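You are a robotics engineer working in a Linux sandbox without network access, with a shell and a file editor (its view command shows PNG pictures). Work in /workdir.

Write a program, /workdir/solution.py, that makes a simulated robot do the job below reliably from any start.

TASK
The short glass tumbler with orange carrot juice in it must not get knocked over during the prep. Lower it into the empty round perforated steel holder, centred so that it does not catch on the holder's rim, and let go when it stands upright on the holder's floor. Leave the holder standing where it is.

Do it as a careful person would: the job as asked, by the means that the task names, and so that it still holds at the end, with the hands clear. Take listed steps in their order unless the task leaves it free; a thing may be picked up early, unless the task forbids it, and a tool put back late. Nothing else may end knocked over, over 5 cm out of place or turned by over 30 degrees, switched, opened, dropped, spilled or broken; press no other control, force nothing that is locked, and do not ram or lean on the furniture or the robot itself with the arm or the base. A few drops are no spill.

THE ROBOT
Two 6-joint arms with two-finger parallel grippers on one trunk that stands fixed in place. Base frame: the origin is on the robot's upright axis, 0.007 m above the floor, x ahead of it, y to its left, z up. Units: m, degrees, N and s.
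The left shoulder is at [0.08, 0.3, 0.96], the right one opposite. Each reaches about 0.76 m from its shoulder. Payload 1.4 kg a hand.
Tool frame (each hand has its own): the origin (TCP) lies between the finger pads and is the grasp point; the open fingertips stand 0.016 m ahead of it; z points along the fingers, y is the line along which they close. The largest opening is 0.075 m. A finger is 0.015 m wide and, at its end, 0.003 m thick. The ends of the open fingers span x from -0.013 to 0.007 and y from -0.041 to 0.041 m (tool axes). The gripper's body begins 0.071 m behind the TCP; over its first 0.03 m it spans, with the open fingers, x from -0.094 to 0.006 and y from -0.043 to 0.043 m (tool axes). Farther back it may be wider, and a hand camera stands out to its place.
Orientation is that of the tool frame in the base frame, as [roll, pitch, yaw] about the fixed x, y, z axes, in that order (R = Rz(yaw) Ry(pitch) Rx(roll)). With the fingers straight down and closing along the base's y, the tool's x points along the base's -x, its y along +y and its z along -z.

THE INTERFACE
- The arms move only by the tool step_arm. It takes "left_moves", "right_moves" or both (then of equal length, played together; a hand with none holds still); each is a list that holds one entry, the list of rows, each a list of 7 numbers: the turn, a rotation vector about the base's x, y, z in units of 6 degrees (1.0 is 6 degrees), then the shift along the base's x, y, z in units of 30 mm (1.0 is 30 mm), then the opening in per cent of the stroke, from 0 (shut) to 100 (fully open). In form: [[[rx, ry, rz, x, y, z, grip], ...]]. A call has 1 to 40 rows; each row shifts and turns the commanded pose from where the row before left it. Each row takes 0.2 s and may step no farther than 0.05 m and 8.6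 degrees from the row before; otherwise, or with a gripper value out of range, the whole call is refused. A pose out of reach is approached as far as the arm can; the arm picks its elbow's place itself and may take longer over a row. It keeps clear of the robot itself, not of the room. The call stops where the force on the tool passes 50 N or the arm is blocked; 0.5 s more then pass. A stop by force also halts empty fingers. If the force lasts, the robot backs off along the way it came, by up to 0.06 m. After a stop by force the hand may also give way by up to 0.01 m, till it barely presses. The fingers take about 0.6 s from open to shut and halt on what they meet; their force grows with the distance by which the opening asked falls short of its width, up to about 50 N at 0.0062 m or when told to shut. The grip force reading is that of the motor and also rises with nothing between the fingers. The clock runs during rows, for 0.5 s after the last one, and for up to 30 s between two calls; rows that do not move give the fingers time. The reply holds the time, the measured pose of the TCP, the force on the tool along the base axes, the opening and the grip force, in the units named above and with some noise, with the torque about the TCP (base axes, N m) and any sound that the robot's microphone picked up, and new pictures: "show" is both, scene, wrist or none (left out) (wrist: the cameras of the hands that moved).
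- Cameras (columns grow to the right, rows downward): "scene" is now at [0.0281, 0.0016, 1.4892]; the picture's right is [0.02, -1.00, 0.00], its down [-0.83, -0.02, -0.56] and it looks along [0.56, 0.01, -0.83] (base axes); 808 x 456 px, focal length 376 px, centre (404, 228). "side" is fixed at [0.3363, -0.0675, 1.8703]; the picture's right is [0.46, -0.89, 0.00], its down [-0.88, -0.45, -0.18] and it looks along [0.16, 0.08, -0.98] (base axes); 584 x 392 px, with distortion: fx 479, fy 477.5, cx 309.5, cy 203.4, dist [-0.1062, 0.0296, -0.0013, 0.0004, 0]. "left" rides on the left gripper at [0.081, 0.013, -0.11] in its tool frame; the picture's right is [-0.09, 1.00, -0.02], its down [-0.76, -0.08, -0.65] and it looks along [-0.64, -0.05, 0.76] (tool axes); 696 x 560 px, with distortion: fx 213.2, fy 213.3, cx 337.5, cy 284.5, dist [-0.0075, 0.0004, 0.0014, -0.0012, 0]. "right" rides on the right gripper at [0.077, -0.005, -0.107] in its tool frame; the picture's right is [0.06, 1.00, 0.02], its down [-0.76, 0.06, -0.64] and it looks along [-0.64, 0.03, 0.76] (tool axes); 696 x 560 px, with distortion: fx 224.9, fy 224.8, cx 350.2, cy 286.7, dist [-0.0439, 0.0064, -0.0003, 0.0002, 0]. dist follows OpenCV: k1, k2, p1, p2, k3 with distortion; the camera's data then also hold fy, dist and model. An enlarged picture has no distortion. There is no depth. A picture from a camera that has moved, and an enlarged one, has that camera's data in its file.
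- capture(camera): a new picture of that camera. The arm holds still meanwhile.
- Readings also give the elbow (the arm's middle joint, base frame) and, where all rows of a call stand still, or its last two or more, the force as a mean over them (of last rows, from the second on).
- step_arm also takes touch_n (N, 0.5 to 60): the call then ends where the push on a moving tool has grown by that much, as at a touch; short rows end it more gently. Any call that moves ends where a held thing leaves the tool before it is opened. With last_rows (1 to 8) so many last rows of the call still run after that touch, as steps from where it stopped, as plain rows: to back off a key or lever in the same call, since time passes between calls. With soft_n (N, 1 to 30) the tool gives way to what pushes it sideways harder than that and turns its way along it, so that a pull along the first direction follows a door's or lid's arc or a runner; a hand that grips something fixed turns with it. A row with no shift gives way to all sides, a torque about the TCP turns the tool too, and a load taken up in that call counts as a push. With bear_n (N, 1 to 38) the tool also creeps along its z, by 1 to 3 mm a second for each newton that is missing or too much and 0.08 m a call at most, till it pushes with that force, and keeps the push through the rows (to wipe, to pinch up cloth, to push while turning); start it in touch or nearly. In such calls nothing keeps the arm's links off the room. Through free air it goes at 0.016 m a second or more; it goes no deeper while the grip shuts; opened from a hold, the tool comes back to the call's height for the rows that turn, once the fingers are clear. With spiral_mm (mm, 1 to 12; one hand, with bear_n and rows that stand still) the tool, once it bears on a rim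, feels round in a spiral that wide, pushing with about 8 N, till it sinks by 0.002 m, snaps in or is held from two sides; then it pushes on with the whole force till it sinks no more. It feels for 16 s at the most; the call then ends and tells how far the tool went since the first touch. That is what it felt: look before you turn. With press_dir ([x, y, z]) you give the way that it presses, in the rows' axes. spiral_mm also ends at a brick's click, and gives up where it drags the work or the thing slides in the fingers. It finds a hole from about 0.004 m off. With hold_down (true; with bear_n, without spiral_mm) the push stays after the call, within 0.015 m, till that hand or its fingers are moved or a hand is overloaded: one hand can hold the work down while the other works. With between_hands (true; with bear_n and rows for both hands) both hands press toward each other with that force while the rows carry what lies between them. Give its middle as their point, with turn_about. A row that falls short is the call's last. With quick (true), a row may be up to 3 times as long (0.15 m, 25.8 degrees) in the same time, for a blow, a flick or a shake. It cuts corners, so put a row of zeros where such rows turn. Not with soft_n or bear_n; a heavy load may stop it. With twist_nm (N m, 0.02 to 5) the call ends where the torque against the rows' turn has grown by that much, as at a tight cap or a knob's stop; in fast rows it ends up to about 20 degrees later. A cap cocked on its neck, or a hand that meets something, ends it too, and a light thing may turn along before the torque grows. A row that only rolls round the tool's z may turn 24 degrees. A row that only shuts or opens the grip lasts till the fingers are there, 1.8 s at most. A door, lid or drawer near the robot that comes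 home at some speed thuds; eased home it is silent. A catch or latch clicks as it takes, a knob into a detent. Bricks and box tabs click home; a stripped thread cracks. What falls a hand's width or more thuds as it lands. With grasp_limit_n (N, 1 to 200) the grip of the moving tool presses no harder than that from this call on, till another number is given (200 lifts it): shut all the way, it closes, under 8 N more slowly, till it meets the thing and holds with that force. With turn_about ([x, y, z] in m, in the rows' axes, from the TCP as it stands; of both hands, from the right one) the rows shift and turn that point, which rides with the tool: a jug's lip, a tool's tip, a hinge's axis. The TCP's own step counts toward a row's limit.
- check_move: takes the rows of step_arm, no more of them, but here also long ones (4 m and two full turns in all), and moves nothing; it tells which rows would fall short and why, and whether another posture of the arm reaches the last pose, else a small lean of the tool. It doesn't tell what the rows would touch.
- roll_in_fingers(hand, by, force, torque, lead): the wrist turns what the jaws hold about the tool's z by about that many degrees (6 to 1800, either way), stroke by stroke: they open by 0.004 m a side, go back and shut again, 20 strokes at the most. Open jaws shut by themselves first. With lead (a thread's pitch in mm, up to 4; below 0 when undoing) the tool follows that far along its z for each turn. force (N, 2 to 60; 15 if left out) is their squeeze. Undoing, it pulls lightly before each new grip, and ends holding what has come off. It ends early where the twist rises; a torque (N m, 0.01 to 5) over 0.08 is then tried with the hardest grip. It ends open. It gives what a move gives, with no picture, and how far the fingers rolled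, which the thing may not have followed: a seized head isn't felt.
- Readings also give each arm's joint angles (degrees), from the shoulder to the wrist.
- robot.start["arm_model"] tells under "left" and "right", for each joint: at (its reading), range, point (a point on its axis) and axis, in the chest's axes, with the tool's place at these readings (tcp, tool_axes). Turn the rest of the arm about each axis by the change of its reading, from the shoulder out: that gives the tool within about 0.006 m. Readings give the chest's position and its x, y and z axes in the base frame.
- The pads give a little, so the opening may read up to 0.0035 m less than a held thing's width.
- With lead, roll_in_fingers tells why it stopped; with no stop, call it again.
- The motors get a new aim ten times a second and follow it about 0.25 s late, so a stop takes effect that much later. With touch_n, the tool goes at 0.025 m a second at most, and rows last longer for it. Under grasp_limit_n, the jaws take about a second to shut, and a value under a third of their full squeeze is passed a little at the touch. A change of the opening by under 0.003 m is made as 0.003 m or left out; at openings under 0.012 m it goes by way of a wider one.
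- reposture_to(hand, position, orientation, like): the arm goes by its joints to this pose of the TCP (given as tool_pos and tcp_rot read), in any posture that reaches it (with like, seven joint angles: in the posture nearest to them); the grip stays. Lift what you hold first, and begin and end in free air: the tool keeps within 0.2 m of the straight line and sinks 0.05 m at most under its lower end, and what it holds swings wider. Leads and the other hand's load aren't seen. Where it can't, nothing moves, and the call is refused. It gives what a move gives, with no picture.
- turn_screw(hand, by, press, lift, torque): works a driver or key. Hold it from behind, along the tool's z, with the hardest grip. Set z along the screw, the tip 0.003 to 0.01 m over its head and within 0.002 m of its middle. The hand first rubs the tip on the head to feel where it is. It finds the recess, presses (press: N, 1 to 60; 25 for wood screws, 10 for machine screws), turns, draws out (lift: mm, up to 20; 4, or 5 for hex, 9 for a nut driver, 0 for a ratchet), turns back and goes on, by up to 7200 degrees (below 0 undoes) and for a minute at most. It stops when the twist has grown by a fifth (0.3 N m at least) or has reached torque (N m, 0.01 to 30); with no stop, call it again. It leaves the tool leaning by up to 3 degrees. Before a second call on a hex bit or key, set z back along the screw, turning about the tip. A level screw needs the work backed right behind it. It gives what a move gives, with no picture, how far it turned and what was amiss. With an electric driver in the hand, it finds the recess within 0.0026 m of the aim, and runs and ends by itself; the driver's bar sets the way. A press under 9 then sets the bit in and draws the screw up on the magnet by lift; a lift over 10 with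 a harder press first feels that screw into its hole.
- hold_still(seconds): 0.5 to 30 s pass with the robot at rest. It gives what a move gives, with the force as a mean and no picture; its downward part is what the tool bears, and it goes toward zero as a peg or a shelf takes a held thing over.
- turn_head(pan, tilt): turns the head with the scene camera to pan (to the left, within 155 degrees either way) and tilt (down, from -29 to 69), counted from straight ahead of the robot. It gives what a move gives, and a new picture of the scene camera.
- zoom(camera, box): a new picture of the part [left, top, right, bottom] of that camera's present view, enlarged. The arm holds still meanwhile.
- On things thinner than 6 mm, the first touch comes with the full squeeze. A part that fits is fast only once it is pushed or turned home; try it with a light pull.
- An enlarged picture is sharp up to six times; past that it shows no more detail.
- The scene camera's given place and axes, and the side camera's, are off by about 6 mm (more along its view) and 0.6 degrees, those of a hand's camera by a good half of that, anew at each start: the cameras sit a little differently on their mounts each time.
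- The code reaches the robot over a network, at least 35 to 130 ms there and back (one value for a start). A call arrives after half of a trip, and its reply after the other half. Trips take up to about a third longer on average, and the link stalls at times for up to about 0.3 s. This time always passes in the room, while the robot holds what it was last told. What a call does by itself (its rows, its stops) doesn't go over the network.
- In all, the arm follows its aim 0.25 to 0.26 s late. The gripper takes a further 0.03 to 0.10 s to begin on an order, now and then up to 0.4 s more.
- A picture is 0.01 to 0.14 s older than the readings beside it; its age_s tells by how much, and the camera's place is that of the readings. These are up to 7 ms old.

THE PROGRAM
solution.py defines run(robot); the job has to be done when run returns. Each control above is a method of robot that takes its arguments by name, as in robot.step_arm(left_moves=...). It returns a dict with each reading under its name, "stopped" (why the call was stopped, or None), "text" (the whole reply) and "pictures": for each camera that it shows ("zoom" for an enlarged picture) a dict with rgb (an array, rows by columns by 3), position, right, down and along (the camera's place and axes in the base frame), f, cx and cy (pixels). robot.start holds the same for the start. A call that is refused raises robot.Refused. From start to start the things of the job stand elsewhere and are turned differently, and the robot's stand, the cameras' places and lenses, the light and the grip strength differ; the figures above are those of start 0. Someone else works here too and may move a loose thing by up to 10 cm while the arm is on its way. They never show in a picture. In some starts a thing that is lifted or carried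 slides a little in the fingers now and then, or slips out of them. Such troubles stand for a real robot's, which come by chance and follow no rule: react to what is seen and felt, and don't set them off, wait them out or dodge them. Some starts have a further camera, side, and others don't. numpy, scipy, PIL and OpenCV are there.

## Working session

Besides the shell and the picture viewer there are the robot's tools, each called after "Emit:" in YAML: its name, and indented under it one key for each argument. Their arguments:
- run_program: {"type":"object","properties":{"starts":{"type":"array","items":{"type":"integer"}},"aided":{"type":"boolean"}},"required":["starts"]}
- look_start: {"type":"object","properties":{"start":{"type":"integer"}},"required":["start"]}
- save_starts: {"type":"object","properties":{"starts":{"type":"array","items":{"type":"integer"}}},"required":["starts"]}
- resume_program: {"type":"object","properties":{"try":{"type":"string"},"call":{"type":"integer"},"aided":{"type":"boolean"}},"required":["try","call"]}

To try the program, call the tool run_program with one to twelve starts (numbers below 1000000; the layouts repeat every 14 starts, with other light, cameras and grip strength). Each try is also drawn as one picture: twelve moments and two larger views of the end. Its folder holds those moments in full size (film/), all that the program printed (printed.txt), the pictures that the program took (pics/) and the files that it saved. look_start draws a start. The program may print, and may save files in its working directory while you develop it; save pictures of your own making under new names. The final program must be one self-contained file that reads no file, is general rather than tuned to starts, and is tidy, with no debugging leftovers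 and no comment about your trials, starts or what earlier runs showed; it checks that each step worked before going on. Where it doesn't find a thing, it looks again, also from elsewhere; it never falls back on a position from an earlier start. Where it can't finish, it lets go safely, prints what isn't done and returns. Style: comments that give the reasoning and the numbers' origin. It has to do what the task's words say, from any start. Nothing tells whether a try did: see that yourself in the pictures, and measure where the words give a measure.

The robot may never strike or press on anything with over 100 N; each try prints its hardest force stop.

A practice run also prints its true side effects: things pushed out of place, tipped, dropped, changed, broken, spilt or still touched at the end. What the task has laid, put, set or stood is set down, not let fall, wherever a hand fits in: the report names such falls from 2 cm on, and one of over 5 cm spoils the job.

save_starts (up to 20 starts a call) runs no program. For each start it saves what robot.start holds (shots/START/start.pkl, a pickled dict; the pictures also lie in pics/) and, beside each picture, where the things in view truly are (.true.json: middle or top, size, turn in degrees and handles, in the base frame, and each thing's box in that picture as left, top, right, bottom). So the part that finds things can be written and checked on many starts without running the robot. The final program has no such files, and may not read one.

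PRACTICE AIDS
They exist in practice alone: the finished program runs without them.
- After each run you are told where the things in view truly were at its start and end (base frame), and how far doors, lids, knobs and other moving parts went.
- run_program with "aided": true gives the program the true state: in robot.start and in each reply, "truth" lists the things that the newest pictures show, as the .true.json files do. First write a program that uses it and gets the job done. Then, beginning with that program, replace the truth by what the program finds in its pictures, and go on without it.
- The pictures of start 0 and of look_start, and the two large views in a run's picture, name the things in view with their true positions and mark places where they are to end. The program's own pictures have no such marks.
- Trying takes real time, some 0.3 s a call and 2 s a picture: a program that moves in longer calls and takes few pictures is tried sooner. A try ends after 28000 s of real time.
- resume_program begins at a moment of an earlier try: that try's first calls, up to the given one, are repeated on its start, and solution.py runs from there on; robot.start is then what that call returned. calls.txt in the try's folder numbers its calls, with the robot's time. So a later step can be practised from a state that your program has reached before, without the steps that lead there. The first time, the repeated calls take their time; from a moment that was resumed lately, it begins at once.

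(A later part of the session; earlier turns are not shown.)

```bash
cd /workdir && cat src/d_job.py; cat dev/log.py; cat build.sh
```

```text
# ---------------------------------------------------------------- the job

GOOD = 0.35        # a true outline scores 0.45 to 0.75, one laid anywhere else under 0.27
SUNK = HOLDER_H - FLOOR - GLASS_H   # the glass's rim ends this far under the holder's
OVER = 0.025       # the glass's underside passes this far over the holder's rim
APPROACH = 0.03    # opening with which the fingers go down over the wall


def pinch_anchor(side, tilt):
    """Where the glass's rim centre is to lie in the tool frame; side 1 is its left wall.

    The pinch is as deep as leaves only the fingers' slim last 0.034 m inside the holder, but no
    shallower than 0.01 m.  The tips lie 0.004 m past the wall's side point, to centre the pads.
    """
    depth = np.clip(0.034 * np.cos(np.radians(tilt)) - SUNK, 0.010, 0.018)
    return TIP + hand_rot(tilt).T @ [-0.004, -side * GLASS_R, depth]


class Job:
    def __init__(self, robot):
        self.robot = robot
        self.arms = [Arm(robot, name) for name in ("left", "right")]
        self.view = None     # the scene camera's last whole picture
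        self.holder = None   # rim centres, as last seen
        self.glass = None

    # -- finding the things

    def scene(self, tubes, margin):
        return zoom_on(self.robot, "scene", self.view, tubes, margin)

    def views(self):
        """Whole pictures from one place after another, each with the means to look closer."""
        for pan, tilt in ((0, 48), (20, 56), (-20, 56), (0, 48)):
            self.view = self.robot.turn_head(pan=pan, tilt=tilt)["pictures"]["scene"]
            yield self.view, self.scene
        for arm in self.arms:
            if not any(other.held for other in self.arms):
                arm.draw_in(-arm.outward * np.radians(30))
                cam = self.robot.capture(camera=arm.name)["pictures"][arm.name]
                yield arm.from_tool(arm.to_tool(cam)), arm.look

    def find(self, name, guesses, tube, outline, genuine, screens=()):
        for view, closer in self.views():
            for guess in guesses(view):
                cam = closer([tube(guess)], 0.02)
                found = fit(cam, outline, guess, UP, 0.03, 0.03, screens)
                if found.score > GOOD and genuine(cam, found):
                    return found.top
        raise Trouble(f"the {name} is nowhere to be seen")

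    def find_holder(self):
        self.holder = self.find("holder", holder_guesses, holder_tube, holder_outline, is_perforated)

    def survey(self):
        for arm in self.arms:
            arm.park()
        self.find_holder()
        self.glass = self.find("glass", glass_guesses, glass_tube, glass_outline, has_juice,
                               [holder_tube(self.holder)])
        for arm in self.arms:
            arm.park()

    def glass_in_holder(self):
        cam = self.scene([holder_tube(self.holder)], 0.01)
        holder = fit(cam, holder_outline, self.holder, UP, 0.016, 0.02)
        glass = fit(cam, glass_outline, holder.top - SUNK * UP, UP, 0.012, 0.02, [holder_tube(holder.top)])
        return min(holder.score, glass.score) > GOOD

    # -- planning

    def grasp_tilt(self, arm, glass, goal):
        """The hand's tilt for taking the glass to a goal.  The less, the more room the outer
        finger has in the holder, but the glass must be upright at both ends of its way, and up
        to 38 degrees are worth keeping it upright over the holder's rim as well."""
        ends = max(arm.least_tilt(place - 0.012 * UP) for place in (glass, goal))
        return max(30, ends + 3, min(arm.least_tilt(goal + 0.11 * UP), 38))

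    def free_side(self, arm):
        """Pinch the wall away from the head's line of sight, unless the holder is too near it."""
        def room(side):
            ahead = unit(flat(self.glass) - arm.base)
            wall = self.glass + side * GLASS_R * np.cross(UP, ahead)
            finger, camera = wall + side * 0.03 * np.cross(UP, ahead) - 0.015 * ahead, wall - 0.13 * ahead
            return min(np.linalg.norm(flat(part - self.holder)) - HOLDER_R - half
                       for part, half in ((finger, 0), (camera, 0.01)))
        return max((arm.outward, -arm.outward), key=lambda side: min(room(side), 0.015))

    def free_spots(self):
        """Places (of the rim) where the glass could stand on bare worktop, well in from its edge."""
        level = self.holder[2] - HOLDER_H
        colours, inside = sample(self.view, MAP + level * UP)
        log = np.log(cv2.GaussianBlur(colours, None, 0.006 / CELL) + 12)
        apart = np.linalg.norm(flat(MAP - self.holder), axis=-1)
        log -= np.median(log[np.linalg.norm(flat(MAP - (self.holder + self.glass) / 2), axis=-1) < 0.14], 0)
        bare = inside & (abs(log.mean(-1)) < 0.5) & (np.ptp(log, axis=-1) < 0.2)
        # The worktop's front face looks like 0.02 m more of it.
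        bare &= np.roll(bare, int(0.02 / CELL), axis=0)
        free = (ndi.distance_transform_edt(bare) * CELL > 0.06) & (apart > 0.13)
        return MAP[::4, ::4][free[::4, ::4]] + (level + GLASS_H) * UP

    def plan(self):
        """Which arm takes the glass next, and to which spot (None: into the holder).

        Where no arm reaches both things with a tilt that fits into the holder, the glass is
        first stood on a spot from which one does.
        """
        goal = self.holder - SUNK * UP
        direct = [self.grasp_tilt(arm, self.glass, goal) for arm in self.arms]
        spots = self.free_spots() if min(direct) > 50 else []
        if len(spots):
            fetch, insert = [], []
            for arm in self.arms:
                radii = np.linspace(0.3, 0.75, 16)
                tilts = [arm.least_tilt(arm.base + [r, 0, spots[0, 2] - 0.012]) + 3 for r in radii]
                there = np.interp(np.linalg.norm(flat(spots) - arm.base, axis=1), radii, tilts)
                fetch.append(np.maximum(there, self.grasp_tilt(arm, self.glass, self.glass)))
                insert.append(np.maximum(there, self.grasp_tilt(arm, goal, goal)))
            cost = (np.maximum(np.min(insert, 0), 40) + 0.5 * np.maximum(np.min(fetch, 0) - 45, 0)
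                    + 10 * np.linalg.norm(spots - self.glass, axis=1))
            best = cost.argmin()
            if cost[best] < min(direct) - 3:
                return self.arms[np.argmin(fetch, 0)[best]], spots[best]
        if min(direct) > 68:
            raise Trouble("no arm reaches both the glass and the holder")
        return self.arms[np.argmin(direct)], None

    # -- taking the glass

    def sight_glass(self, arm, window):
        """Correct the hand's pose by the standing glass, which also tells which way is up."""
        known = glass_tube(self.glass)
        found = fit(arm.look([known], window + 0.005), glass_outline, self.glass, UP, window,
                    screens=[holder_tube(self.holder)])
        if found.score < GOOD:
            raise Trouble("the glass is no longer where it was seen")
        pos, rot = arm.pose()
        arm.correct(found, found, known)
        self.glass = arm.point(rot.T @ (found.top - pos))

    def sight_held(self, arm, cam, screens=()):
        """Measure how the glass lies in the fingers: it turns as they shut and may slide later."""
        believed = arm.glass()
        found = fit(cam, glass_outline, believed.top, believed.axis, 0.012, 0.15, screens)
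        if found.score > GOOD and found.seen > 0.7:
            pos, rot = arm.pose()
            arm.held = rot.T @ (found.top - pos), rot.T @ found.axis

    def take(self, arm, goal):
        side = self.free_side(arm)
        ahead = unit(flat(self.glass) - arm.base)
        arm.grip = APPROACH / 0.075 * 100
        arm.draw_in(np.arctan2(ahead[1], ahead[0]))
        # The first look is from far enough for the 0.03 m by which head and hand may disagree.
        arm.bring(pinch_anchor(side, 30), self.glass - 0.09 * ahead + 0.09 * UP, hand_rot(30), FREE)
        arm.add_doubt(0.01, 1)
        self.sight_glass(arm, 0.04)
        tilt = self.grasp_tilt(arm, self.glass, goal)
        anchor, upright = pinch_anchor(side, tilt), hand_rot(tilt)
        for height, speed, window in ((0.045, CARRY, 0.016), (0.025, FINE, 0.008)):
            arm.bring(anchor, self.glass + height * UP, upright, speed, 0.004)
            self.sight_glass(arm, window)
        for _ in range(3):
            arm.bring(anchor, self.glass, upright, FINE, 0.002)
            self.sight_glass(arm, 0.006)
            if np.linalg.norm(arm.point(anchor) - self.glass) < 0.003:
                break
        arm.set_opening(0)
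        if not 0.0015 < arm.opening < 0.01:   # flat pads on the curved wall read 0.003 to 0.005
            arm.set_opening(APPROACH)
            raise Trouble("the fingers did not shut on the wall")
        arm.held = anchor, upright.T @ UP
        arm.loaded, self.empty_bias = True, arm.bias
        arm.add_doubt(0.003, 2)
        self.carry(arm, self.glass + (0.025 - GLASS_H) * UP, FINE)
        self.sight_held(arm, arm.look([arm.glass()], 0.015))
        if (arm.held[0] - TIP) @ arm.held[1] < 0.006:
            raise Trouble("the glass hangs by too little of its wall")

    # -- putting it down

    def upright(self, arm):
        """The hand's orientation, facing straight ahead, in which the held glass is upright."""
        return righting(hand_rot(40) @ arm.held[1]) @ hand_rot(40)

    def carry(self, arm, place, speed, within=0.006, above_foot=0.0):
        """Bring the middle of the glass's underside, or a point above it, to a place."""
        top, axis = arm.held
        arm.bring(top - (GLASS_H - above_foot) * axis, place, self.upright(arm), speed, within)
        if arm.opening < 0.001:
            raise Trouble("the glass has left the fingers")

    def carry_over(self, arm, place):
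        """Straight up, then across: low if the way leads past the holder, else over its rim."""
        foot = arm.point(arm.held[0] - GLASS_H * arm.held[1])
        way = foot + np.linspace(0, 1, 20)[:, None] * (place - foot)
        past = np.linalg.norm(flat(way - self.holder), axis=1).min() > 0.125
        height = (self.holder[2] + OVER - past * (HOLDER_H - 0.015)) * UP
        self.carry(arm, flat(foot) + height, CARRY)
        self.carry(arm, flat(place) + height, CARRY)

    def sight_both(self, arm, window):
        """Correct the holder's place and the hand's pose by both cameras; each tells best what
        lies across its view.  False if the holder is not where it was."""
        cam = self.scene([arm.glass(), holder_tube(self.holder)], 0.015)
        holder = fit(cam, holder_outline, self.holder, UP, window, 0.01, [arm.glass(), arm.body()])
        if holder.score < GOOD:
            return False
        # It has stayed on the worktop: take its direction from the picture, and keep its height.
        ray = holder.top - cam["position"]
        self.holder = holder.top + ray * (self.holder[2] - holder.top[2]) / ray[2]
        known = holder_tube(self.holder)

        near = arm.look([arm.glass(), known._replace(length=0.06)], 0.01)
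        self.sight_held(arm, near, [known])
        believed = arm.glass()
        glass = fit(cam, glass_outline, believed.top, believed.axis, window, 0.05, [known, arm.body()])
        holder = fit(near, holder_outline, self.holder, UP, window, 0.05, [believed])
        before = arm.pose()
        if glass.score > GOOD:
            arm.correct(glass, believed, glass)
        if holder.score > GOOD:
            spin = arm.pose()[1] @ before[1].T
            seen = glass_tube(arm.pose()[0] + spin @ (holder.top - before[0]), spin @ holder.axis)
            arm.correct(holder, seen, glass_tube(self.holder))
        return True

    def finger_room(self, arm):
        """How far off the holder's middle the glass must stand for the outer finger to open.

        The finger's widest point inside is the corner of its back at the level of the holder's rim.
        """
        top, axis = arm.held
        along = ((top - TIP) @ axis + SUNK) / -axis[2]
        thick = arm.opening / 2 + np.interp(along, FINGER_ALONG, FINGER_THICK)
        corner = flat(arm.point(TIP + [0, -np.sign(top[1]) * thick, -along]) - arm.point(top))
        reach = np.linalg.norm(corner) + 0.002
        # Leave it 0.003 m to the inside of the wall (0.052 m), or share what room there is.
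        return -unit(corner) * np.clip(reach + 0.003 - 0.052, 0, (reach - 0.04) / 2)

    def lower_into_holder(self, arm):
        self.carry_over(arm, self.holder)
        for _ in range(6):
            if not self.sight_both(arm, 0.02):
                self.find_holder()
                self.carry_over(arm, self.holder)
                continue
            glass = arm.glass()
            if np.linalg.norm(flat(glass.top - GLASS_H * glass.axis - self.holder)) < 0.004:
                break
            self.carry(arm, self.holder + 0.015 * UP, FINE, 0.003)
        else:
            raise Trouble("the glass does not come to the holder's middle")
        # It goes in centred, and makes room for the finger only as that comes down to the rim.
        for inside in (-0.006, 0.025, 0.05, 0.072, 0.088, HOLDER_H - FLOOR - 0.004):
            place = self.holder + self.finger_room(arm) * np.clip((inside - 0.025) / 0.05, 0, 1)
            self.carry(arm, place, FINE, 0.003, above_foot=inside)
            if not self.sight_both(arm, 0.008):
                raise Trouble("the holder is no longer where it was seen")
        self.stand(arm, self.holder + self.finger_room(arm) - SUNK * UP)
        self.let_go(arm, 0.013)

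    def stand_on_worktop(self, arm, spot):
        self.carry_over(arm, spot)
        self.carry(arm, spot + (0.015 - GLASS_H) * UP, CARRY)
        self.sight_held(arm, arm.look([arm.glass()], 0.015))
        believed = arm.glass()
        found = fit(self.scene([believed], 0.02), glass_outline, believed.top, believed.axis, 0.016,
                    0.05, [holder_tube(self.holder), arm.body()])
        if found.score > GOOD:
            arm.correct(found, believed, found)
        self.carry(arm, spot + (0.006 - GLASS_H) * UP, FINE)
        self.stand(arm, spot)
        self.let_go(arm, 0.02)

    def stand(self, arm, place):
        """Hand the glass's weight over to what is under it, until the hand sinks no further."""
        pos, rot, _ = arm.pose_for(arm.held[0], place - 0.002 * UP, self.upright(arm))
        arm.move(pos, rot, FINE, touching=True)
        arm.loaded, arm.bias = False, self.empty_bias
        arm.move(pos, rot, FINE, touching=True)
        for _ in range(6):
            height = arm.pose()[0][2]
            arm.move(flat(pos) + (height - 0.004) * UP, rot, FINE, touching=True)
            if arm.pose()[0][2] > height - 0.0015:
                return
        raise Trouble("the glass finds nothing to stand on")

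    def let_go(self, arm, width):
        """Ease off, open with most of the travel on the inside of the glass, and go straight up."""
        pos, rot = arm.pose()
        inward = np.sign(arm.held[0][1]) * rot[:, 1]
        upright = self.upright(arm)
        arm.move(pos, rot, FINE, touching=True)
        arm.grip = width / 0.075 * 100
        arm.move(pos + 0.002 * inward, rot, FINE, touching=True)
        if arm.opening < width - 0.004:
            raise Trouble("the fingers did not open")
        arm.held = None
        tip = arm.point(TIP)
        for height in (0.025, 0.07):
            arm.bring(TIP, tip + height * UP, upright, FINE)

    # -- the whole

    def back_off(self, arm):
        """After a trouble: stand the glass on the worktop if it is still held, and get clear."""
        if arm.held and arm.opening > 0.001:
            self.stand_on_worktop(arm, self.glass)
        arm.held, arm.loaded = None, False
        tip = arm.point(TIP)
        if tip[2] < WORKTOP + 0.15:
            tilt = np.degrees(np.arccos(-arm.pose()[1][2, 2]))
            arm.bring(TIP, flat(tip) + (WORKTOP + 0.16) * UP, hand_rot(tilt), CARRY)

    def do(self):
        for arm in self.arms:
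            arm.calibrate()
        for _ in range(8):
            self.survey()
            arm, spot = self.plan()
            try:
                if spot is not None:
                    self.take(arm, spot)
                    self.stand_on_worktop(arm, spot)
                    continue
                self.take(arm, self.holder - SUNK * UP)
                self.lower_into_holder(arm)
            except Trouble as trouble:
                print("Starting over:", trouble)
                self.back_off(arm)
                continue
            arm.park()
            if self.glass_in_holder():
                return
        raise Trouble("too many attempts failed")


def run(robot):
    try:
        Job(robot).do()
        print("Done: the glass stands in the holder.")
    except (Trouble, robot.Refused) as trouble:
        print("Not done: the glass is not in the holder, because", trouble)


# ================= development logging (not part of the final program)
import pickle,sys
np.set_printoptions(suppress=True,precision=1,linewidth=220)
_L=open('log.txt','w');_T={};_N=[0];_MV=[]
def _p(*a): print(*a,file=_L,flush=True)
def _tr():
    g,h=_T.get('tumbler'),_T.get('steel cutlery holder')
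    if not g or not h: return ''
    return ' | T g-h %s tilt %s g %s h %s'%((np.array(g['centre'])-h['centre'])*1e3,g['tilt'],g['centre'],h['centre'][:2])
class _Rob:
    def __init__(s,r): s._r=r;s.start=r.start;s.Refused=r.Refused
    def __getattr__(s,n):
        def f(**k):
            r=getattr(s._r,n)(**k);_T.update({t['name']:t for t in r.get('truth',[])});_T['r']={k:v for k,v in r.items() if k not in('pictures','truth')};return r
        return f
_fit=fit
def fit(cam,outline,top,axis,window,tilt=0.08,screens=()):
    f=_fit(cam,outline,top,axis,window,tilt,screens);_N[0]+=1;nm=outline.__name__[:6].strip('_<');tag='f%03d_%s_%s'%(_N[0],sys._getframe(1).f_code.co_name,nm)
    im=cam['rgb'][:,:,::-1].copy()
    for u,v in project(cam,f.points): cv2.circle(im,(int(u*16),int(v*16)),20,(255,0,255),-1,cv2.LINE_AA,4)
    cv2.imwrite(tag+'.jpg',im)
    pickle.dump(dict(cam={**cam,'rgb':cv2.imencode('.png',cam['rgb'])[1]},top=top,axis=axis,window=window,tilt=tilt,screens=[tuple(s) for s in screens],fit=tuple(f),truth={k:_T.get(k) for k in('tumbler','steel cutlery holder')}),open(tag+'.pkl','wb'))
    _p(' ',tag,'S' if cam['position'][2]>1.35 else 'W','sc %.2f seen %.2f'%(f.score,f.seen),'d',(f.top-top)*1e3,'da',np.degrees(f.axis-axis)[:2]);return f
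_move=Arm.move
def _mv(s,pos,rot,speed,touching=False):
    q0=s.q;b0=s.bias;goal=s.inverse(pos-s.shift,s.skew.T@rot,s.q)
    try: _move(s,pos,rot,speed,touching)
    finally:
        _MV.append(dict(arm=s.name,q0=q0,goal=goal,q=s.q,lead=s.lead,loaded=s.loaded,touch=touching,tau=s.against_load(s.q)/np.maximum(GIVE,1e-9),held=s.held));pickle.dump(_MV,open('moves.pkl','wb'))
        _p('mv',s.name[0],'LT'[touching] if s.loaded or touching else '-',np.round(pos*1e3).astype(int),'tilt %.0f'%np.degrees(np.arccos(-rot[2,2])),'miss',(s.pose()[0]-pos)*1e3,'w %.1f'%(s.opening*1e3))
Arm.move=_mv
def _wrap(n):
    o=getattr(Job,n)
    def f(s,*a,**k):
        r=o(s,*a,**k);x=''
        if a and isinstance(a[0],Arm):
            m=a[0];x='shift %s skew %s'%(m.shift*1e3,np.degrees(Rot.from_matrix(m.skew).as_rotvec())[:2])
            if m.held:
                g=m.glass();x+=' depth %.1f lat %.1f est g-h %s tilt %.1f'%((m.held[0]-TIP)@m.held[1]*1e3,m.held[0][1]*1e3,(g.top-0.045*g.axis-s.holder+0.052*UP)*1e3,np.degrees(np.arccos(g.axis[2])))
        if n=='plan': x='%s %s glass %s holder %s'%(r[0].name,r[1] if r[1] is None else r[1]*1e3,s.glass*1e3,s.holder*1e3)
        _p('##',n,x,r if isinstance(r,(bool,np.bool_)) else '',_tr());return r
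    setattr(Job,n,f)
for _n in('plan','sight_glass','take','sight_both','stand','let_go','glass_in_holder','back_off'): _wrap(_n)
_run=run
def run(robot): _run(_Rob(robot));print(_tr())
cd /workdir; cat src/[a-d]_*.py > solution.py; [ "$1" = final ] || cat dev/log.py $1 >> solution.py; python -m py_compile solution.py
```

```bash
cd /workdir && ls runs | tail -8; cat runs/011_*9*/log.txt | cut -c1-260; cat dev/sv2.py; cat dev/mv.py
```

```text
006_start8
008_start3
009_start3
010_start0
010_start3
010_start9
011_start3
011_start9
  f001_calibrate_lambd W sc 0.86 seen 1.00 d [ 2.6 -1.3 -1.5] da [0. 0.]
  f002_calibrate_lambd W sc 0.85 seen 1.00 d [-0.5 -3.   2.8] da [0. 0.]
mv l - [ 376  301 1010] tilt 0 miss [-0.5  0.5 -3.1] w 75.0
mv l - [ 334  301 1146] tilt 40 miss [-1.6 -0.7  4.1] w 75.0
mv l - [ 298  437 1146] tilt 40 miss [ 0.9  1.7 -3.3] w 75.0
mv r - [ 374 -303 1010] tilt 1 miss [-0.7 -0.2  0.1] w 75.0
mv r - [ 334 -303 1146] tilt 40 miss [-0.7  0.4  0.2] w 75.0
mv r - [ 298 -437 1146] tilt 40 miss [ 1.  -1.5 -2.7] w 75.0
  f003_find_holder S sc 0.45 seen 1.00 d [ 29.1   0.8 -19.9] da [1.8 2.3]
  f004_find_holder S sc 0.74 seen 1.00 d [ 4.9  0.4 -4.3] da [-0.4 -0.7]
  f005_find_glass S sc 0.83 seen 1.00 d [ 8.8 -4.5 -4.9] da [ 0.2 -0.9]
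## plan left [582.  240.  996.7] glass [ 620.8 -103.5  996.1] holder [ 604.9  111.4 1010.7]   | T g-h [  19. -216.   -7.] tilt 0 g [0.628, -0.109, 0.955] h [0.609, 0.107]
mv l - [ 283  140 1146] tilt 40 miss [-2.3  2.4  4.3] w 30.2
mv l - [ 424   62 1118] tilt 32 miss [-0.5 -1.9 -2.9] w 30.2
mv l - [ 570  -19 1086] tilt 54 miss [-0.9  0.3  2.6] w 30.2
  f006_sight_glass_glass W sc 0.71 seen 1.00 d [ 7.4 -0.1  3.4] da [-0.2 -1.1]
## sight_glass shift [-7.1  1.8 -4.9] skew [-1.1  0.2]   | T g-h [  19. -216.   -7.] tilt 0 g [0.628, -0.109, 0.955] h [0.609, 0.107]
mv l - [ 635  -67 1043] tilt 68 miss [ 0.7 -2.  -1.8] w 30.2
  f007_sight_glass_glass W sc 0.56 seen 0.72 d [ 0.3 -0.2  0.6] da [-1.5  0.5]
## sight_glass shift [-6.5  1.6 -5.5] skew [-0.6  1.5]   | T g-h [  19. -216.   -7.] tilt 0 g [0.628, -0.109, 0.955] h [0.609, 0.107]
mv l - [ 635  -67 1023] tilt 66 miss [ 0.6  1.5 -4.7] w 30.2
mv l - [ 635  -67 1023] tilt 66 miss [0.3 0.  5.3] w 30.2
mv l - [ 635  -67 1023] tilt 66 miss [0.8 0.1 0.9] w 30.2
  f008_sight_glass_glass W sc 0.43 seen 0.82 d [ 4.  -3.4 -0.1] da [ 4.1 -4.7]
## sight_glass shift [-11.1   5.6  -7.1] skew [-3.7 -1.2]   | T g-h [  19. -216.   -7.] tilt 0 g [0.628, -0.109, 0.955] h [0.609, 0.107]
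mv l - [635 -67 998] tilt 68 miss [-0.7 -0.2  0. ] w 30.2
  f009_sight_glass_glass W sc 0.55 seen 1.00 d [-4.3  4.3 -1.5] da [-1.7  2.9]
## sight_glass shift [-7.1  1.9 -5. ] skew [-1.9 -0.2]   | T g-h [  19. -216.   -7.] tilt 0 g [0.628, -0.109, 0.955] h [0.609, 0.107]
mv l - [635 -67 998] tilt 66 miss [ 0.3 -0.1 -4.2] w 30.2
mv l - [635 -67 998] tilt 66 miss [-0.3 -0.6  1.4] w 30.2
  f010_sight_glass_glass W sc 0.57 seen 1.00 d [-0.6  4.5 -0.2] da [-1.5  2.8]
## sight_glass shift [-6.9 -1.7 -4.2] skew [-0.4  0.6]   | T g-h [  16. -214.   -7.] tilt 0 g [0.625, -0.107, 0.955] h [0.609, 0.107]
mv l - [634 -66 998] tilt 66 miss [-0.3 -1.2 -1.6] w 30.2
mv l - [634 -66 998] tilt 66 miss [-0.9 -0.4 -2.1] w 30.2
mv l - [634 -66 998] tilt 66 miss [-0.7 -0.1 -2.5] w 30.2
  f011_sight_glass_glass W sc 0.58 seen 1.00 d [-1.7  2.2  0.4] da [-0.1 -0.4]
## sight_glass shift [-5.5 -3.8 -4.7] skew [-0.7  0.7]   | T g-h [  15. -212.   -7.] tilt 0 g [0.624, -0.105, 0.955] h [0.609, 0.107]
mv l L [ 634  -66 1023] tilt 66 miss [ 8.4 -5.5 42. ] w 5.7
mv l L [ 634  -66 1023] tilt 66 miss [ 1.1 -3.  31.7] w 5.7
mv l L [ 634  -66 1023] tilt 66 miss [ 5.2 -1.1 23.1] w 5.7
mv l L [ 642  -69 1038] tilt 68 miss [ 3.6 -2.6 10.8] w 5.7
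mv l L [ 642  -69 1038] tilt 68 miss [ 2.6 -1.5  1.9] w 5.8
mv l L [ 634  -66 1039] tilt 66 miss [ 4.8 -2.7 -3.6] w 5.8
mv l L [ 634  -66 1039] tilt 66 miss [ 2.9 -2.  16.8] w 5.8
mv l L [ 634  -66 1039] tilt 66 miss [0.9 0.4 5.4] w 5.8
mv l L [ 634  -66 1013] tilt 66 miss [ 1.3 -0.8 -5.5] w 5.8
  f012_sight_held_glass W sc 0.59 seen 1.00 d [-5.6  7.2  1.7] da [-2.   2.3]
  f013_stand_on_worktop_glass S sc 0.81 seen 0.81 d [-2.   4.3 -2.2] da [ 1.  -1.1]
mv l L [ 638  -72 1003] tilt 64 miss [ 3.9 -1.8 11. ] w 5.8
mv l L [ 638  -72 1003] tilt 64 miss [ 2.  -0.3  1. ] w 5.8
mv l T [640 -73 995] tilt 64 miss [ 1.2 -1.2  5.3] w 5.8
mv l T [640 -73 995] tilt 64 miss [0.3 2.5 0.7] w 5.7
mv l T [640 -73 991] tilt 64 miss [-1.5  0.8  4.2] w 5.7
## stand shift [-7.6  0.5 -6.6] skew [0.4 1.6] depth 11.9 lat -35.4 est g-h [  14.4 -213.4   -8.8] tilt 0.3   | T g-h [  18. -214.   -6.] tilt 1 g [0.627, -0.107, 0.956] h [0.609, 0.107]
mv l T [638 -72 996] tilt 63 miss [-1.7  3.4 -0.4] w 5.7
mv l T [637 -74 996] tilt 63 miss [0.9 2.3 4.2] w 19.7
mv l - [ 638  -71 1024] tilt 66 miss [ 0.4  3.1 -1.7] w 19.7
mv l - [ 637  -71 1068] tilt 71 miss [-1.2 -1.9  5.1] w 19.7
## let_go shift [-7.6  0.5 -6.6] skew [0.4 1.6]   | T g-h [  15. -212.   -7.] tilt 0 g [0.624, -0.105, 0.955] h [0.609, 0.107]
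## back_off shift [-7.6  0.5 -6.6] skew [0.4 1.6]   | T g-h [  15. -212.   -7.] tilt 0 g [0.624, -0.105, 0.955] h [0.609, 0.107]
mv l - [ 290  151 1146] tilt 40 miss [1.1 1.1 1.8] w 19.7
mv l - [ 298  437 1146] tilt 40 miss [ 0.3 -1.3 -3.4] w 19.7
  f014_find_holder S sc 0.46 seen 1.00 d [ 16.4  -3.3 -11.6] da [2.3 2.3]
  f015_find_holder S sc 0.73 seen 1.00 d [ 1.9  0.5 -4.2] da [-0.5 -0.8]
  f016_find_glass S sc 0.83 seen 1.00 d [ 7.  -3.5 -3.7] da [ 0.2 -0.7]
## plan left [582.  240.  996.8] glass [616.  -99.5 997.3] holder [ 604.9  111.5 1010.8]   | T g-h [  15. -212.   -7.] tilt 0 g [0.624, -0.105, 0.955] h [0.609, 0.107]
mv l - [ 283  140 1146] tilt 40 miss [-2.1  2.3  0.4] w 29.7
mv l - [ 422   64 1116] tilt 32 miss [ 0.4  0.8 -0.3] w 29.7
mv l - [ 565  -15 1087] tilt 54 miss [ 0.9 -2.3  3.5] w 29.7
  f017_sight_glass_glass W sc 0.71 seen 1.00 d [-1.5  0.4 -6.7] da [ 1.4 -1.8]
## sight_glass shift [-8.5  3.2 -3.7] skew [-1.4  0.2]   | T g-h [  15. -212.   -7.] tilt 0 g [0.624, -0.105, 0.955] h [0.609, 0.107]
mv l - [ 630  -63 1044] tilt 68 miss [-1.3  2.7 -6.7] w 29.7
mv l - [ 630  -63 1044] tilt 68 miss [0.7 0.1 0.1] w 29.7
  f018_sight_glass_glass W sc 0.53 seen 0.71 d [-0.8  2.2  1.8] da [-1.6  1.6]
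## sight_glass shift [-6.7 -0.1 -5. ] skew [0.  1.6]   | T g-h [  15. -212.   -7.] tilt 0 g [0.624, -0.105, 0.955] h [0.609, 0.107]
mv l - [ 630  -63 1025] tilt 65 miss [ 0.9 -1.   1. ] w 29.7
  f019_sight_glass_glass W sc 0.55 seen 0.81 d [1.2 2.1 0.2] da [-0.5 -0.8]
## sight_glass shift [-7.8 -2.  -5.6] skew [-0.5  2. ]   | T g-h [  15. -212.   -7.] tilt 0 g [0.624, -0.105, 0.955] h [0.609, 0.107]
mv l - [ 630  -63 1000] tilt 65 miss [-0.5 -0.6 -2. ] w 29.7
mv l - [ 630  -63 1000] tilt 65 miss [-0.6 -0.2 -1.1] w 29.7
  f020_sight_glass_glass W sc 0.56 seen 1.00 d [ 2.2 -1.4 -1.8] da [ 1.7 -0.4]
## sight_glass shift [-9.8 -0.7 -3.7] skew [-0.8  0.9]   | T g-h [  15. -212.   -7.] tilt 0 g [0.624, -0.105, 0.955] h [0.609, 0.107]
mv l - [ 630  -63 1000] tilt 65 miss [-0.4  0.4  5.5] w 29.7
mv l - [ 630  -63 1000] tilt 65 miss [0.4 0.4 4.3] w 29.7
mv l - [ 630  -63 1000] tilt 65 miss [-0.2 -0.8  3.8] w 29.7
  f021_sight_glass_glass W sc 0.59 seen 1.00 d [ 0.3 -2.  -0.6] da [ 1.1 -1.5]
## sight_glass shift [-9.8  0.9 -3.6] skew [-1.6  0.2]   | T g-h [  15. -212.   -7.] tilt 0 g [0.624, -0.105, 0.955] h [0.609, 0.107]
mv l - [ 630  -63 1000] tilt 65 miss [-0.3 -0.1 -1.4] w 29.7
  f022_sight_glass_glass W sc 0.59 seen 1.00 d [-1.  -1.3 -1.4] da [-0.6  0.8]
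## sight_glass shift [-8.9  2.2 -2. ] skew [-1.2  0.5]   | T g-h [  15. -212.   -7.] tilt 0 g [0.624, -0.105, 0.955] h [0.609, 0.107]
mv l L [ 630  -63 1024] tilt 65 miss [ 7.7 -5.6 48.5] w 5.8
mv l L [ 630  -63 1024] tilt 65 miss [ 2.2 -1.9  9.7] w 5.8
mv l L [ 630  -63 1024] tilt 65 miss [ 3.1 -2.1 13.6] w 5.8
mv l L [ 633  -65 1039] tilt 68 miss [ 2.4 -1.2  5.8] w 5.8
mv l L [ 633  -65 1039] tilt 68 miss [ 0.6 -0.5  0.3] w 5.8
mv l L [ 628  -62 1039] tilt 67 miss [ 2.1 -0.7 -2.8] w 5.8
mv l L [ 630  -63 1014] tilt 65 miss [ 1.4 -1.8 13. ] w 5.7
mv l L [ 630  -63 1014] tilt 65 miss [ 2.2 -0.9  0.9] w 5.7
  f023_sight_held_glass W sc 0.60 seen 1.00 d [-5.   6.7  0.2] da [-3.4  1.2]
  f024_stand_on_worktop_glass S sc 0.84 seen 0.83 d [-2.5 -1.5 -1.1] da [ 0.8 -1.6]
mv l L [ 633  -68 1005] tilt 63 miss [ 2.6 -2.9  4.9] w 5.7
mv l L [ 633  -68 1005] tilt 63 miss [ 0.6 -0.6 -2.3] w 5.7
mv l T [635 -70 997] tilt 63 miss [ 0.8 -0.7  8.8] w 5.7
mv l T [635 -70 997] tilt 63 miss [ 3.1 -1.5  4.4] w 5.7
mv l T [635 -70 997] tilt 63 miss [ 2.3 -0.8  3.7] w 5.7
## stand shift [-11.4   0.7  -2.6] skew [0.3 1.2] depth 11.5 lat -35.6 est g-h [  15.3 -213.4   -4.3] tilt 2.3   | T g-h [  22. -216.   -5.] tilt 3 g [0.631, -0.109, 0.957] h [0.609, 0.107]
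mv l T [ 638  -71 1001] tilt 64 miss [ 1.1 -1.2  0. ] w 5.7
mv l T [ 637  -73 1001] tilt 64 miss [ 0.9 -0.5 -2.5] w 19.7
mv l - [ 637  -73 1023] tilt 66 miss [ 1.5  0.1 -8.6] w 19.7
mv l - [ 636  -72 1067] tilt 71 miss [-0.1 -0.4 -0.1] w 19.7
## let_go shift [-11.4   0.7  -2.6] skew [0.3 1.2]   | T g-h [  23. -218.   -7.] tilt 0 g [0.632, -0.111, 0.955] h [0.609, 0.107]
mv l - [ 636  -73 1080] tilt 74 miss [ 0.5 -1.2 -8.4] w 19.7
## back_off shift [-11.4   0.7  -2.6] skew [0.3 1.2]   | T g-h [  23. -218.   -7.] tilt 0 g [0.632, -0.111, 0.955] h [0.609, 0.107]
mv l - [ 290  151 1146] tilt 40 miss [-2.1  0.5 -1. ] w 19.7
mv l - [ 298  437 1146] tilt 40 miss [-1.3  1.6 -4.1] w 19.7
  f025_find_holder S sc 0.46 seen 1.00 d [ 18.9  -2.5 -13.4] da [2.1 2.3]
  f026_find_holder S sc 0.74 seen 1.00 d [ 5.4  0.6 -4.7] da [-0.4 -0.7]
  f027_find_glass S sc 0.83 seen 1.00 d [ 6.6 -3.4 -4.3] da [ 0.2 -0.8]
## plan left [582.  240.  996.3] glass [ 624.6 -105.4  996.7] holder [ 605.4  111.6 1010.3]   | T g-h [  23. -218.   -7.] tilt 0 g [0.632, -0.111, 0.955] h [0.609, 0.107]
mv l - [ 283  140 1146] tilt 40 miss [-2.9  0.4  3.7] w 29.7
mv l - [ 426   60 1118] tilt 32 miss [ 0.1 -0.4 -1.4] w 29.7
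mv l - [ 573  -21 1086] tilt 56 miss [-0.  -0.5  3.3] w 29.7
  f028_sight_glass_glass W sc 0.70 seen 1.00 d [-5.2  1.1 -1.3] da [ 0.9 -1.6]
## sight_glass shift [-7.7  2.2 -4.3] skew [-1.3  0.3]   | T g-h [  23. -218.   -7.] tilt 0 g [0.632, -0.111, 0.955] h [0.609, 0.107]
mv l - [ 638  -68 1043] tilt 70 miss [ 0.6  1.4 -1.1] w 29.7
  f029_sight_glass_glass W sc 0.61 seen 0.70 d [ 6.7 -6.  -1.9] da [ 2.7 -3.7]
## sight_glass shift [-16.1  10.6  -4.5] skew [-4.4 -1.9]   | T g-h [  23. -218.   -7.] tilt 0 g [0.632, -0.111, 0.955] h [0.609, 0.107]
mv l - [ 638  -68 1023] tilt 74 miss [-0.4  0.3  0.6] w 29.7
  f030_sight_glass_glass W sc 0.48 seen 0.74 d [-6.5  7.   0.1] da [-2.2  2.3]
## sight_glass shift [-9.7  3.7 -4.4] skew [-3.  -0.6]   | T g-h [  23. -218.   -7.] tilt 0 g [0.632, -0.111, 0.955] h [0.609, 0.107]
mv l - [638 -68 999] tilt 67 miss [0.6 0.2 0.7] w 29.7
  f031_sight_glass_glass W sc 0.56 seen 1.00 d [0.7 3.9 0.1] da [-1.8  3.4]
## sight_glass shift [-10.7   0.4  -3.6] skew [-0.9  0.5]   | T g-h [  23. -218.   -7.] tilt 0 g [0.632, -0.111, 0.955] h [0.609, 0.107]
mv l - [637 -67 998] tilt 67 miss [-0.1 -1.9 -2. ] w 29.7
mv l - [637 -67 998] tilt 67 miss [-0.8 -0.3 -1.8] w 29.7
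mv l - [637 -67 998] tilt 67 miss [-0.5 -0.2 -1.6] w 29.7
  f032_sight_glass_glass W sc 0.58 seen 1.00 d [-2.   3.3  1. ] da [-0.4  0.2]
## sight_glass shift [-9.  -2.4 -4.6] skew [-0.8  0.7]   | T g-h [  21. -215.   -7.] tilt 0 g [0.63, -0.108, 0.955] h [0.609, 0.107]
mv l - [637 -67 999] tilt 67 miss [-0.6  0.6 -2.6] w 29.7
mv l - [637 -67 999] tilt 67 miss [-0.6  0.6 -2.2] w 29.7
mv l - [637 -67 999] tilt 67 miss [ 0.6 -0.1  4.8] w 29.7
  f033_sight_glass_glass W sc 0.61 seen 1.00 d [-1.1  2.8 -0.3] da [0.1 0.1]
## sight_glass shift [-8.  -4.9 -4.2] skew [-0.8  0.7]   | T g-h [  20. -211.   -7.] tilt 0 g [0.629, -0.104, 0.955] h [0.609, 0.107]
mv l L [ 637  -66 1024] tilt 67 miss [ 8.7 -6.9 38.7] w 4.1
mv l L [ 637  -66 1024] tilt 67 miss [ 1.5 -1.5 24.9] w 4.1
mv l L [ 637  -66 1024] tilt 67 miss [ 2.  -1.1 22.7] w 4.1
mv l L [ 641  -69 1038] tilt 68 miss [ 1.3 -1.7  6. ] w 4.1
mv l L [ 641  -69 1038] tilt 68 miss [ 4.8 -1.9  8. ] w 4.1
mv l L [ 641  -69 1038] tilt 68 miss [ 1.8 -1.8 -1.1] w 4.1
mv l L [ 637  -66 1038] tilt 67 miss [ 3.5 -2.5  0.6] w 4.1
mv l L [ 637  -66 1038] tilt 67 miss [ 3.  -0.9  2.8] w 4.1
mv l L [ 637  -66 1014] tilt 67 miss [ 0.4 -0.9  2.8] w 4.1
  f034_sight_held_glass W sc 0.59 seen 1.00 d [-2.9  4.5 -5.8] da [ 0.1 -0.2]
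  f035_stand_on_worktop_glass S sc 0.82 seen 0.81 d [-2.8  5.7  0. ] da [ 0.7 -1.1]
mv l L [ 640  -71 1010] tilt 67 miss [ 1.9 -0.3 12.1] w 4.1
mv l L [ 640  -71 1010] tilt 67 miss [ 3.2 -1.6 10.4] w 4.1
mv l L [ 640  -71 1010] tilt 67 miss [ 2.3 -1.2  0.3] w 4.1
mv l T [ 640  -71 1002] tilt 67 miss [ 3.8 -2.   4.5] w 4.1
mv l T [ 640  -71 1002] tilt 67 miss [ 2.9 -0.8  2.3] w 4.1
mv l T [ 640  -71 1001] tilt 67 miss [ 2.2 -1.2  4.4] w 4.1
## stand shift [-10.4   0.6  -4.3] skew [0.2 1.4] depth 4.3 lat -36.3 est g-h [  20.8 -216.6   -5.8] tilt 1.1   | T g-h [  28. -218.   -6.] tilt 2 g [0.637, -0.111, 0.956] h [0.609, 0.107]
mv l T [ 642  -72 1005] tilt 68 miss [-0.1  0.8 -0.5] w 4.1
mv l T [ 641  -74 1005] tilt 68 miss [-0.1  1.8 -4. ] w 20.1
mv l - [ 641  -72 1026] tilt 68 miss [0.7 0.9 2.5] w 20.1
mv l - [ 640  -71 1070] tilt 73 miss [ 1.  -0.8  0.5] w 20.1
## let_go shift [-10.4   0.6  -4.3] skew [0.2 1.4]   | T g-h [  27. -218.   -7.] tilt 0 g [0.636, -0.111, 0.955] h [0.609, 0.107]
mv l - [ 641  -72 1080] tilt 74 miss [ 0.  -0.2 -7. ] w 20.1
## back_off shift [-10.4   0.6  -4.3] skew [0.2 1.4]   | T g-h [  27. -218.   -7.] tilt 0 g [0.636, -0.111, 0.955] h [0.609, 0.107]
mv l - [ 291  152 1146] tilt 40 miss [-0.4  1.4  1.5] w 20.1
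mv l - [ 298  437 1146] tilt 40 miss [-0.7 -2.2 -4.4] w 20.1
  f036_find_holder S sc 0.46 seen 1.00 d [ 16.6  -3.1 -11.7] da [2.2 2.3]
  f037_find_holder S sc 0.74 seen 1.00 d [ 4.8  0.4 -4.1] da [-0.4 -0.7]
  f038_find_glass S sc 0.81 seen 1.00 d [ 6.9 -3.1 -3.3] da [ 0.2 -0.7]
## plan left [582.  240.  996.9] glass [ 627.9 -105.1  997.7] holder [ 604.8  111.4 1010.9]   | T g-h [  27. -218.   -7.] tilt 0 g [0.636, -0.111, 0.955] h [0.609, 0.107]
mv l - [ 283  141 1146] tilt 40 miss [-1.6 -0.1  4.3] w 30.1
mv l - [ 428   60 1118] tilt 32 miss [ 0.3  1.9 -2. ] w 30.1
mv l - [ 576  -21 1087] tilt 57 miss [ 1.8 -0.9 -1.7] w 30.1
  f039_sight_glass_glass W sc 0.68 seen 1.00 d [-3.6  0.4 -3.7] da [ 1.1 -1.6]
## sight_glass shift [-8.5  2.6 -3.7] skew [-1.3  0.3]   | T g-h [  27. -218.   -7.] tilt 0 g [0.636, -0.111, 0.955] h [0.609, 0.107]
mv l - [ 641  -68 1044] tilt 70 miss [-1.2  2.1  2.7] w 30.1
  f040_sight_glass_glass W sc 0.56 seen 0.70 d [0.2 0.9 0.5] da [-1.5  0.4]
## sight_glass shift [-7.7  1.4 -4.2] skew [-1.   1.6]   | T g-h [  27. -218.   -7.] tilt 0 g [0.636, -0.111, 0.955] h [0.609, 0.107]
mv l - [ 641  -68 1024] tilt 68 miss [-0.3 -0.5 -4.2] w 30.1
mv l - [ 641  -68 1024] tilt 68 miss [ 0.2 -0.2 -0.4] w 30.1
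  f041_sight_glass_glass W sc 0.48 seen 0.83 d [1.8 0.1 0.1] da [ 2.1 -1.9]
## sight_glass shift [-9.7  1.5 -4.8] skew [-2.2  0.2]   | T g-h [  27. -218.   -7.] tilt 0 g [0.636, -0.111, 0.955] h [0.609, 0.107]
mv l - [642 -68 999] tilt 68 miss [-0.9 -0.5  3.9] w 30.1
mv l - [642 -68 999] tilt 68 miss [0.2 0.4 0.9] w 30.1
  f042_sight_glass_glass W sc 0.55 seen 1.00 d [ 0.5  1.4 -2.2] da [-1.2  2.6]
## sight_glass shift [-10.3   0.4  -1.7] skew [-0.5  0.9]   | T g-h [  27. -218.   -7.] tilt 0 g [0.636, -0.111, 0.955] h [0.609, 0.107]
mv l - [641 -68 999] tilt 68 miss [ 1.9 -2.   0.5] w 30.1
mv l - [641 -68 999] tilt 68 miss [ 1.3 -1.5  0.5] w 30.1
mv l - [641 -68 999] tilt 68 miss [-0.1 -0.3  0.5] w 30.1
  f043_sight_glass_glass W sc 0.57 seen 1.00 d [-1.5  3.5  1.6] da [0.1 0.9]
## sight_glass shift [-9.  -2.6 -2.9] skew [0.1 0.8]   | T g-h [  26. -216.   -7.] tilt 0 g [0.635, -0.109, 0.955] h [0.609, 0.107]
mv l - [641 -67 999] tilt 68 miss [-1.1 -0.8 -1. ] w 30.1
  f044_sight_glass_glass W sc 0.57 seen 1.00 d [-2.5  2.1  0.3] da [-0.1 -0.9]
## sight_glass shift [-7.1 -4.4 -3.4] skew [-0.4  0.8]   | T g-h [  23. -213.   -7.] tilt 0 g [0.632, -0.106, 0.955] h [0.609, 0.107]
mv l L [ 641  -67 1024] tilt 68 miss [ 7.6 -5.5 36.1] w 5.8
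mv l L [ 641  -67 1024] tilt 68 miss [ 0.9 -1.2 32. ] w 5.8
mv l L [ 641  -67 1024] tilt 68 miss [ 2.9 -0.9 15.5] w 5.8
mv l L [ 646  -69 1038] tilt 69 miss [ 3.5 -2.5 10.7] w 5.8
mv l L [ 646  -69 1038] tilt 69 miss [ 3.2 -1.3 -2.7] w 5.8
mv l L [ 641  -67 1039] tilt 68 miss [ 4.7 -3.2 -1.6] w 5.8
mv l L [ 641  -67 1039] tilt 68 miss [ 3.  -1.  11.3] w 5.8
mv l L [ 641  -67 1039] tilt 68 miss [ 2.2 -1.9 10.1] w 5.8
import pickle,glob,numpy as np,sys
from scipy.optimize import least_squares
exec(''.join(open(f).read() for f in sorted(glob.glob('src/[a-c]_*.py'))))
np.set_printoptions(suppress=True,precision=2,linewidth=220,sign=' ',floatmode='fixed')
class R: start=pickle.load(open('shots/3/start.pkl','rb'))
A={n:Arm(R,n) for n in('left','right')};d=np.degrees
def jac(a,q):
    p,r,ax,pv=a.forward(q);return np.c_[np.cross(ax,p-pv),0.1*ax].T*17.45
if len(sys.argv)==1:
  for f in sorted(glob.glob('runs/*/servo.pkl')):
    o=pickle.load(open(f,'rb'))
    for nm,a in A.items():
        q=a.inverse(*a.pose_for(TIP,a.base+[0.44,-a.outward*0.15,1.12],hand_rot(45))[:2],a.q);J=jac(a,q)
        C=np.array([r[1] for r in o if r[0]==nm])[18:];Q=np.array([r[3] for r in o if r[0]==nm])[18:]
        res=lambda x:((np.clip(Q[:-1],C[1:]-x[6:]-x[:6],C[1:]-x[6:]+x[:6])-Q[1:])@J.T)
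        r=least_squares(lambda x:res(x).ravel(),np.r_[[.3]*6,[0]*6]);print(f[5:15],nm,r.x[:6],r.x[6:],res(r.x).std(0))
for f in sys.argv[1:]:
    M=pickle.load(open(f+'/moves.pkl','rb'))
    for nm in A:
      for L in(False,True):
        m=[x for x in M if x['arm']==nm and x['loaded']==L and not x['touch'] and x['q'][2]<1.6 and abs(x['lead']).max()>0]
        if len(m)<8: continue
        Q0,Q,C=[d(np.array([x[k] for x in m])) for k in('q0','q','goal')];C=C+d([x['lead'] for x in m]);J=np.array([jac(A[nm],x['q']) for x in m]);T=np.array([x['tau'] for x in m]) if L else 1
        res=lambda x:np.einsum('nij,nj->ni',J,np.clip(Q0,C-x[6:]*T-x[:6],C-x[6:]*T+x[:6])-Q)
        r=least_squares(lambda x:res(x).ravel(),np.r_[[.3]*6,np.array([0,5,6,30,30,30])*L],loss='soft_l1');print(f[5:],nm[0],'L' if L else '-',len(m),'lag',r.x[:6],'b',r.x[6:],'err',np.median(abs(res(r.x)),0)[:3]*1.5)
import pickle,sys,numpy as np
np.set_printoptions(suppress=True,precision=2,linewidth=220,sign=' ',floatmode='fixed')
M=pickle.load(open(sys.argv[1]+'/moves.pkl','rb'));d=np.degrees
for m in M[int(sys.argv[2]):int(sys.argv[3])]:
    print('L' if m['loaded'] else '-','want',d(m['goal']-m['q0']),'got',d(m['q']-m['q0']),'off',d(m['goal']+m['lead']-m['q']))
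```

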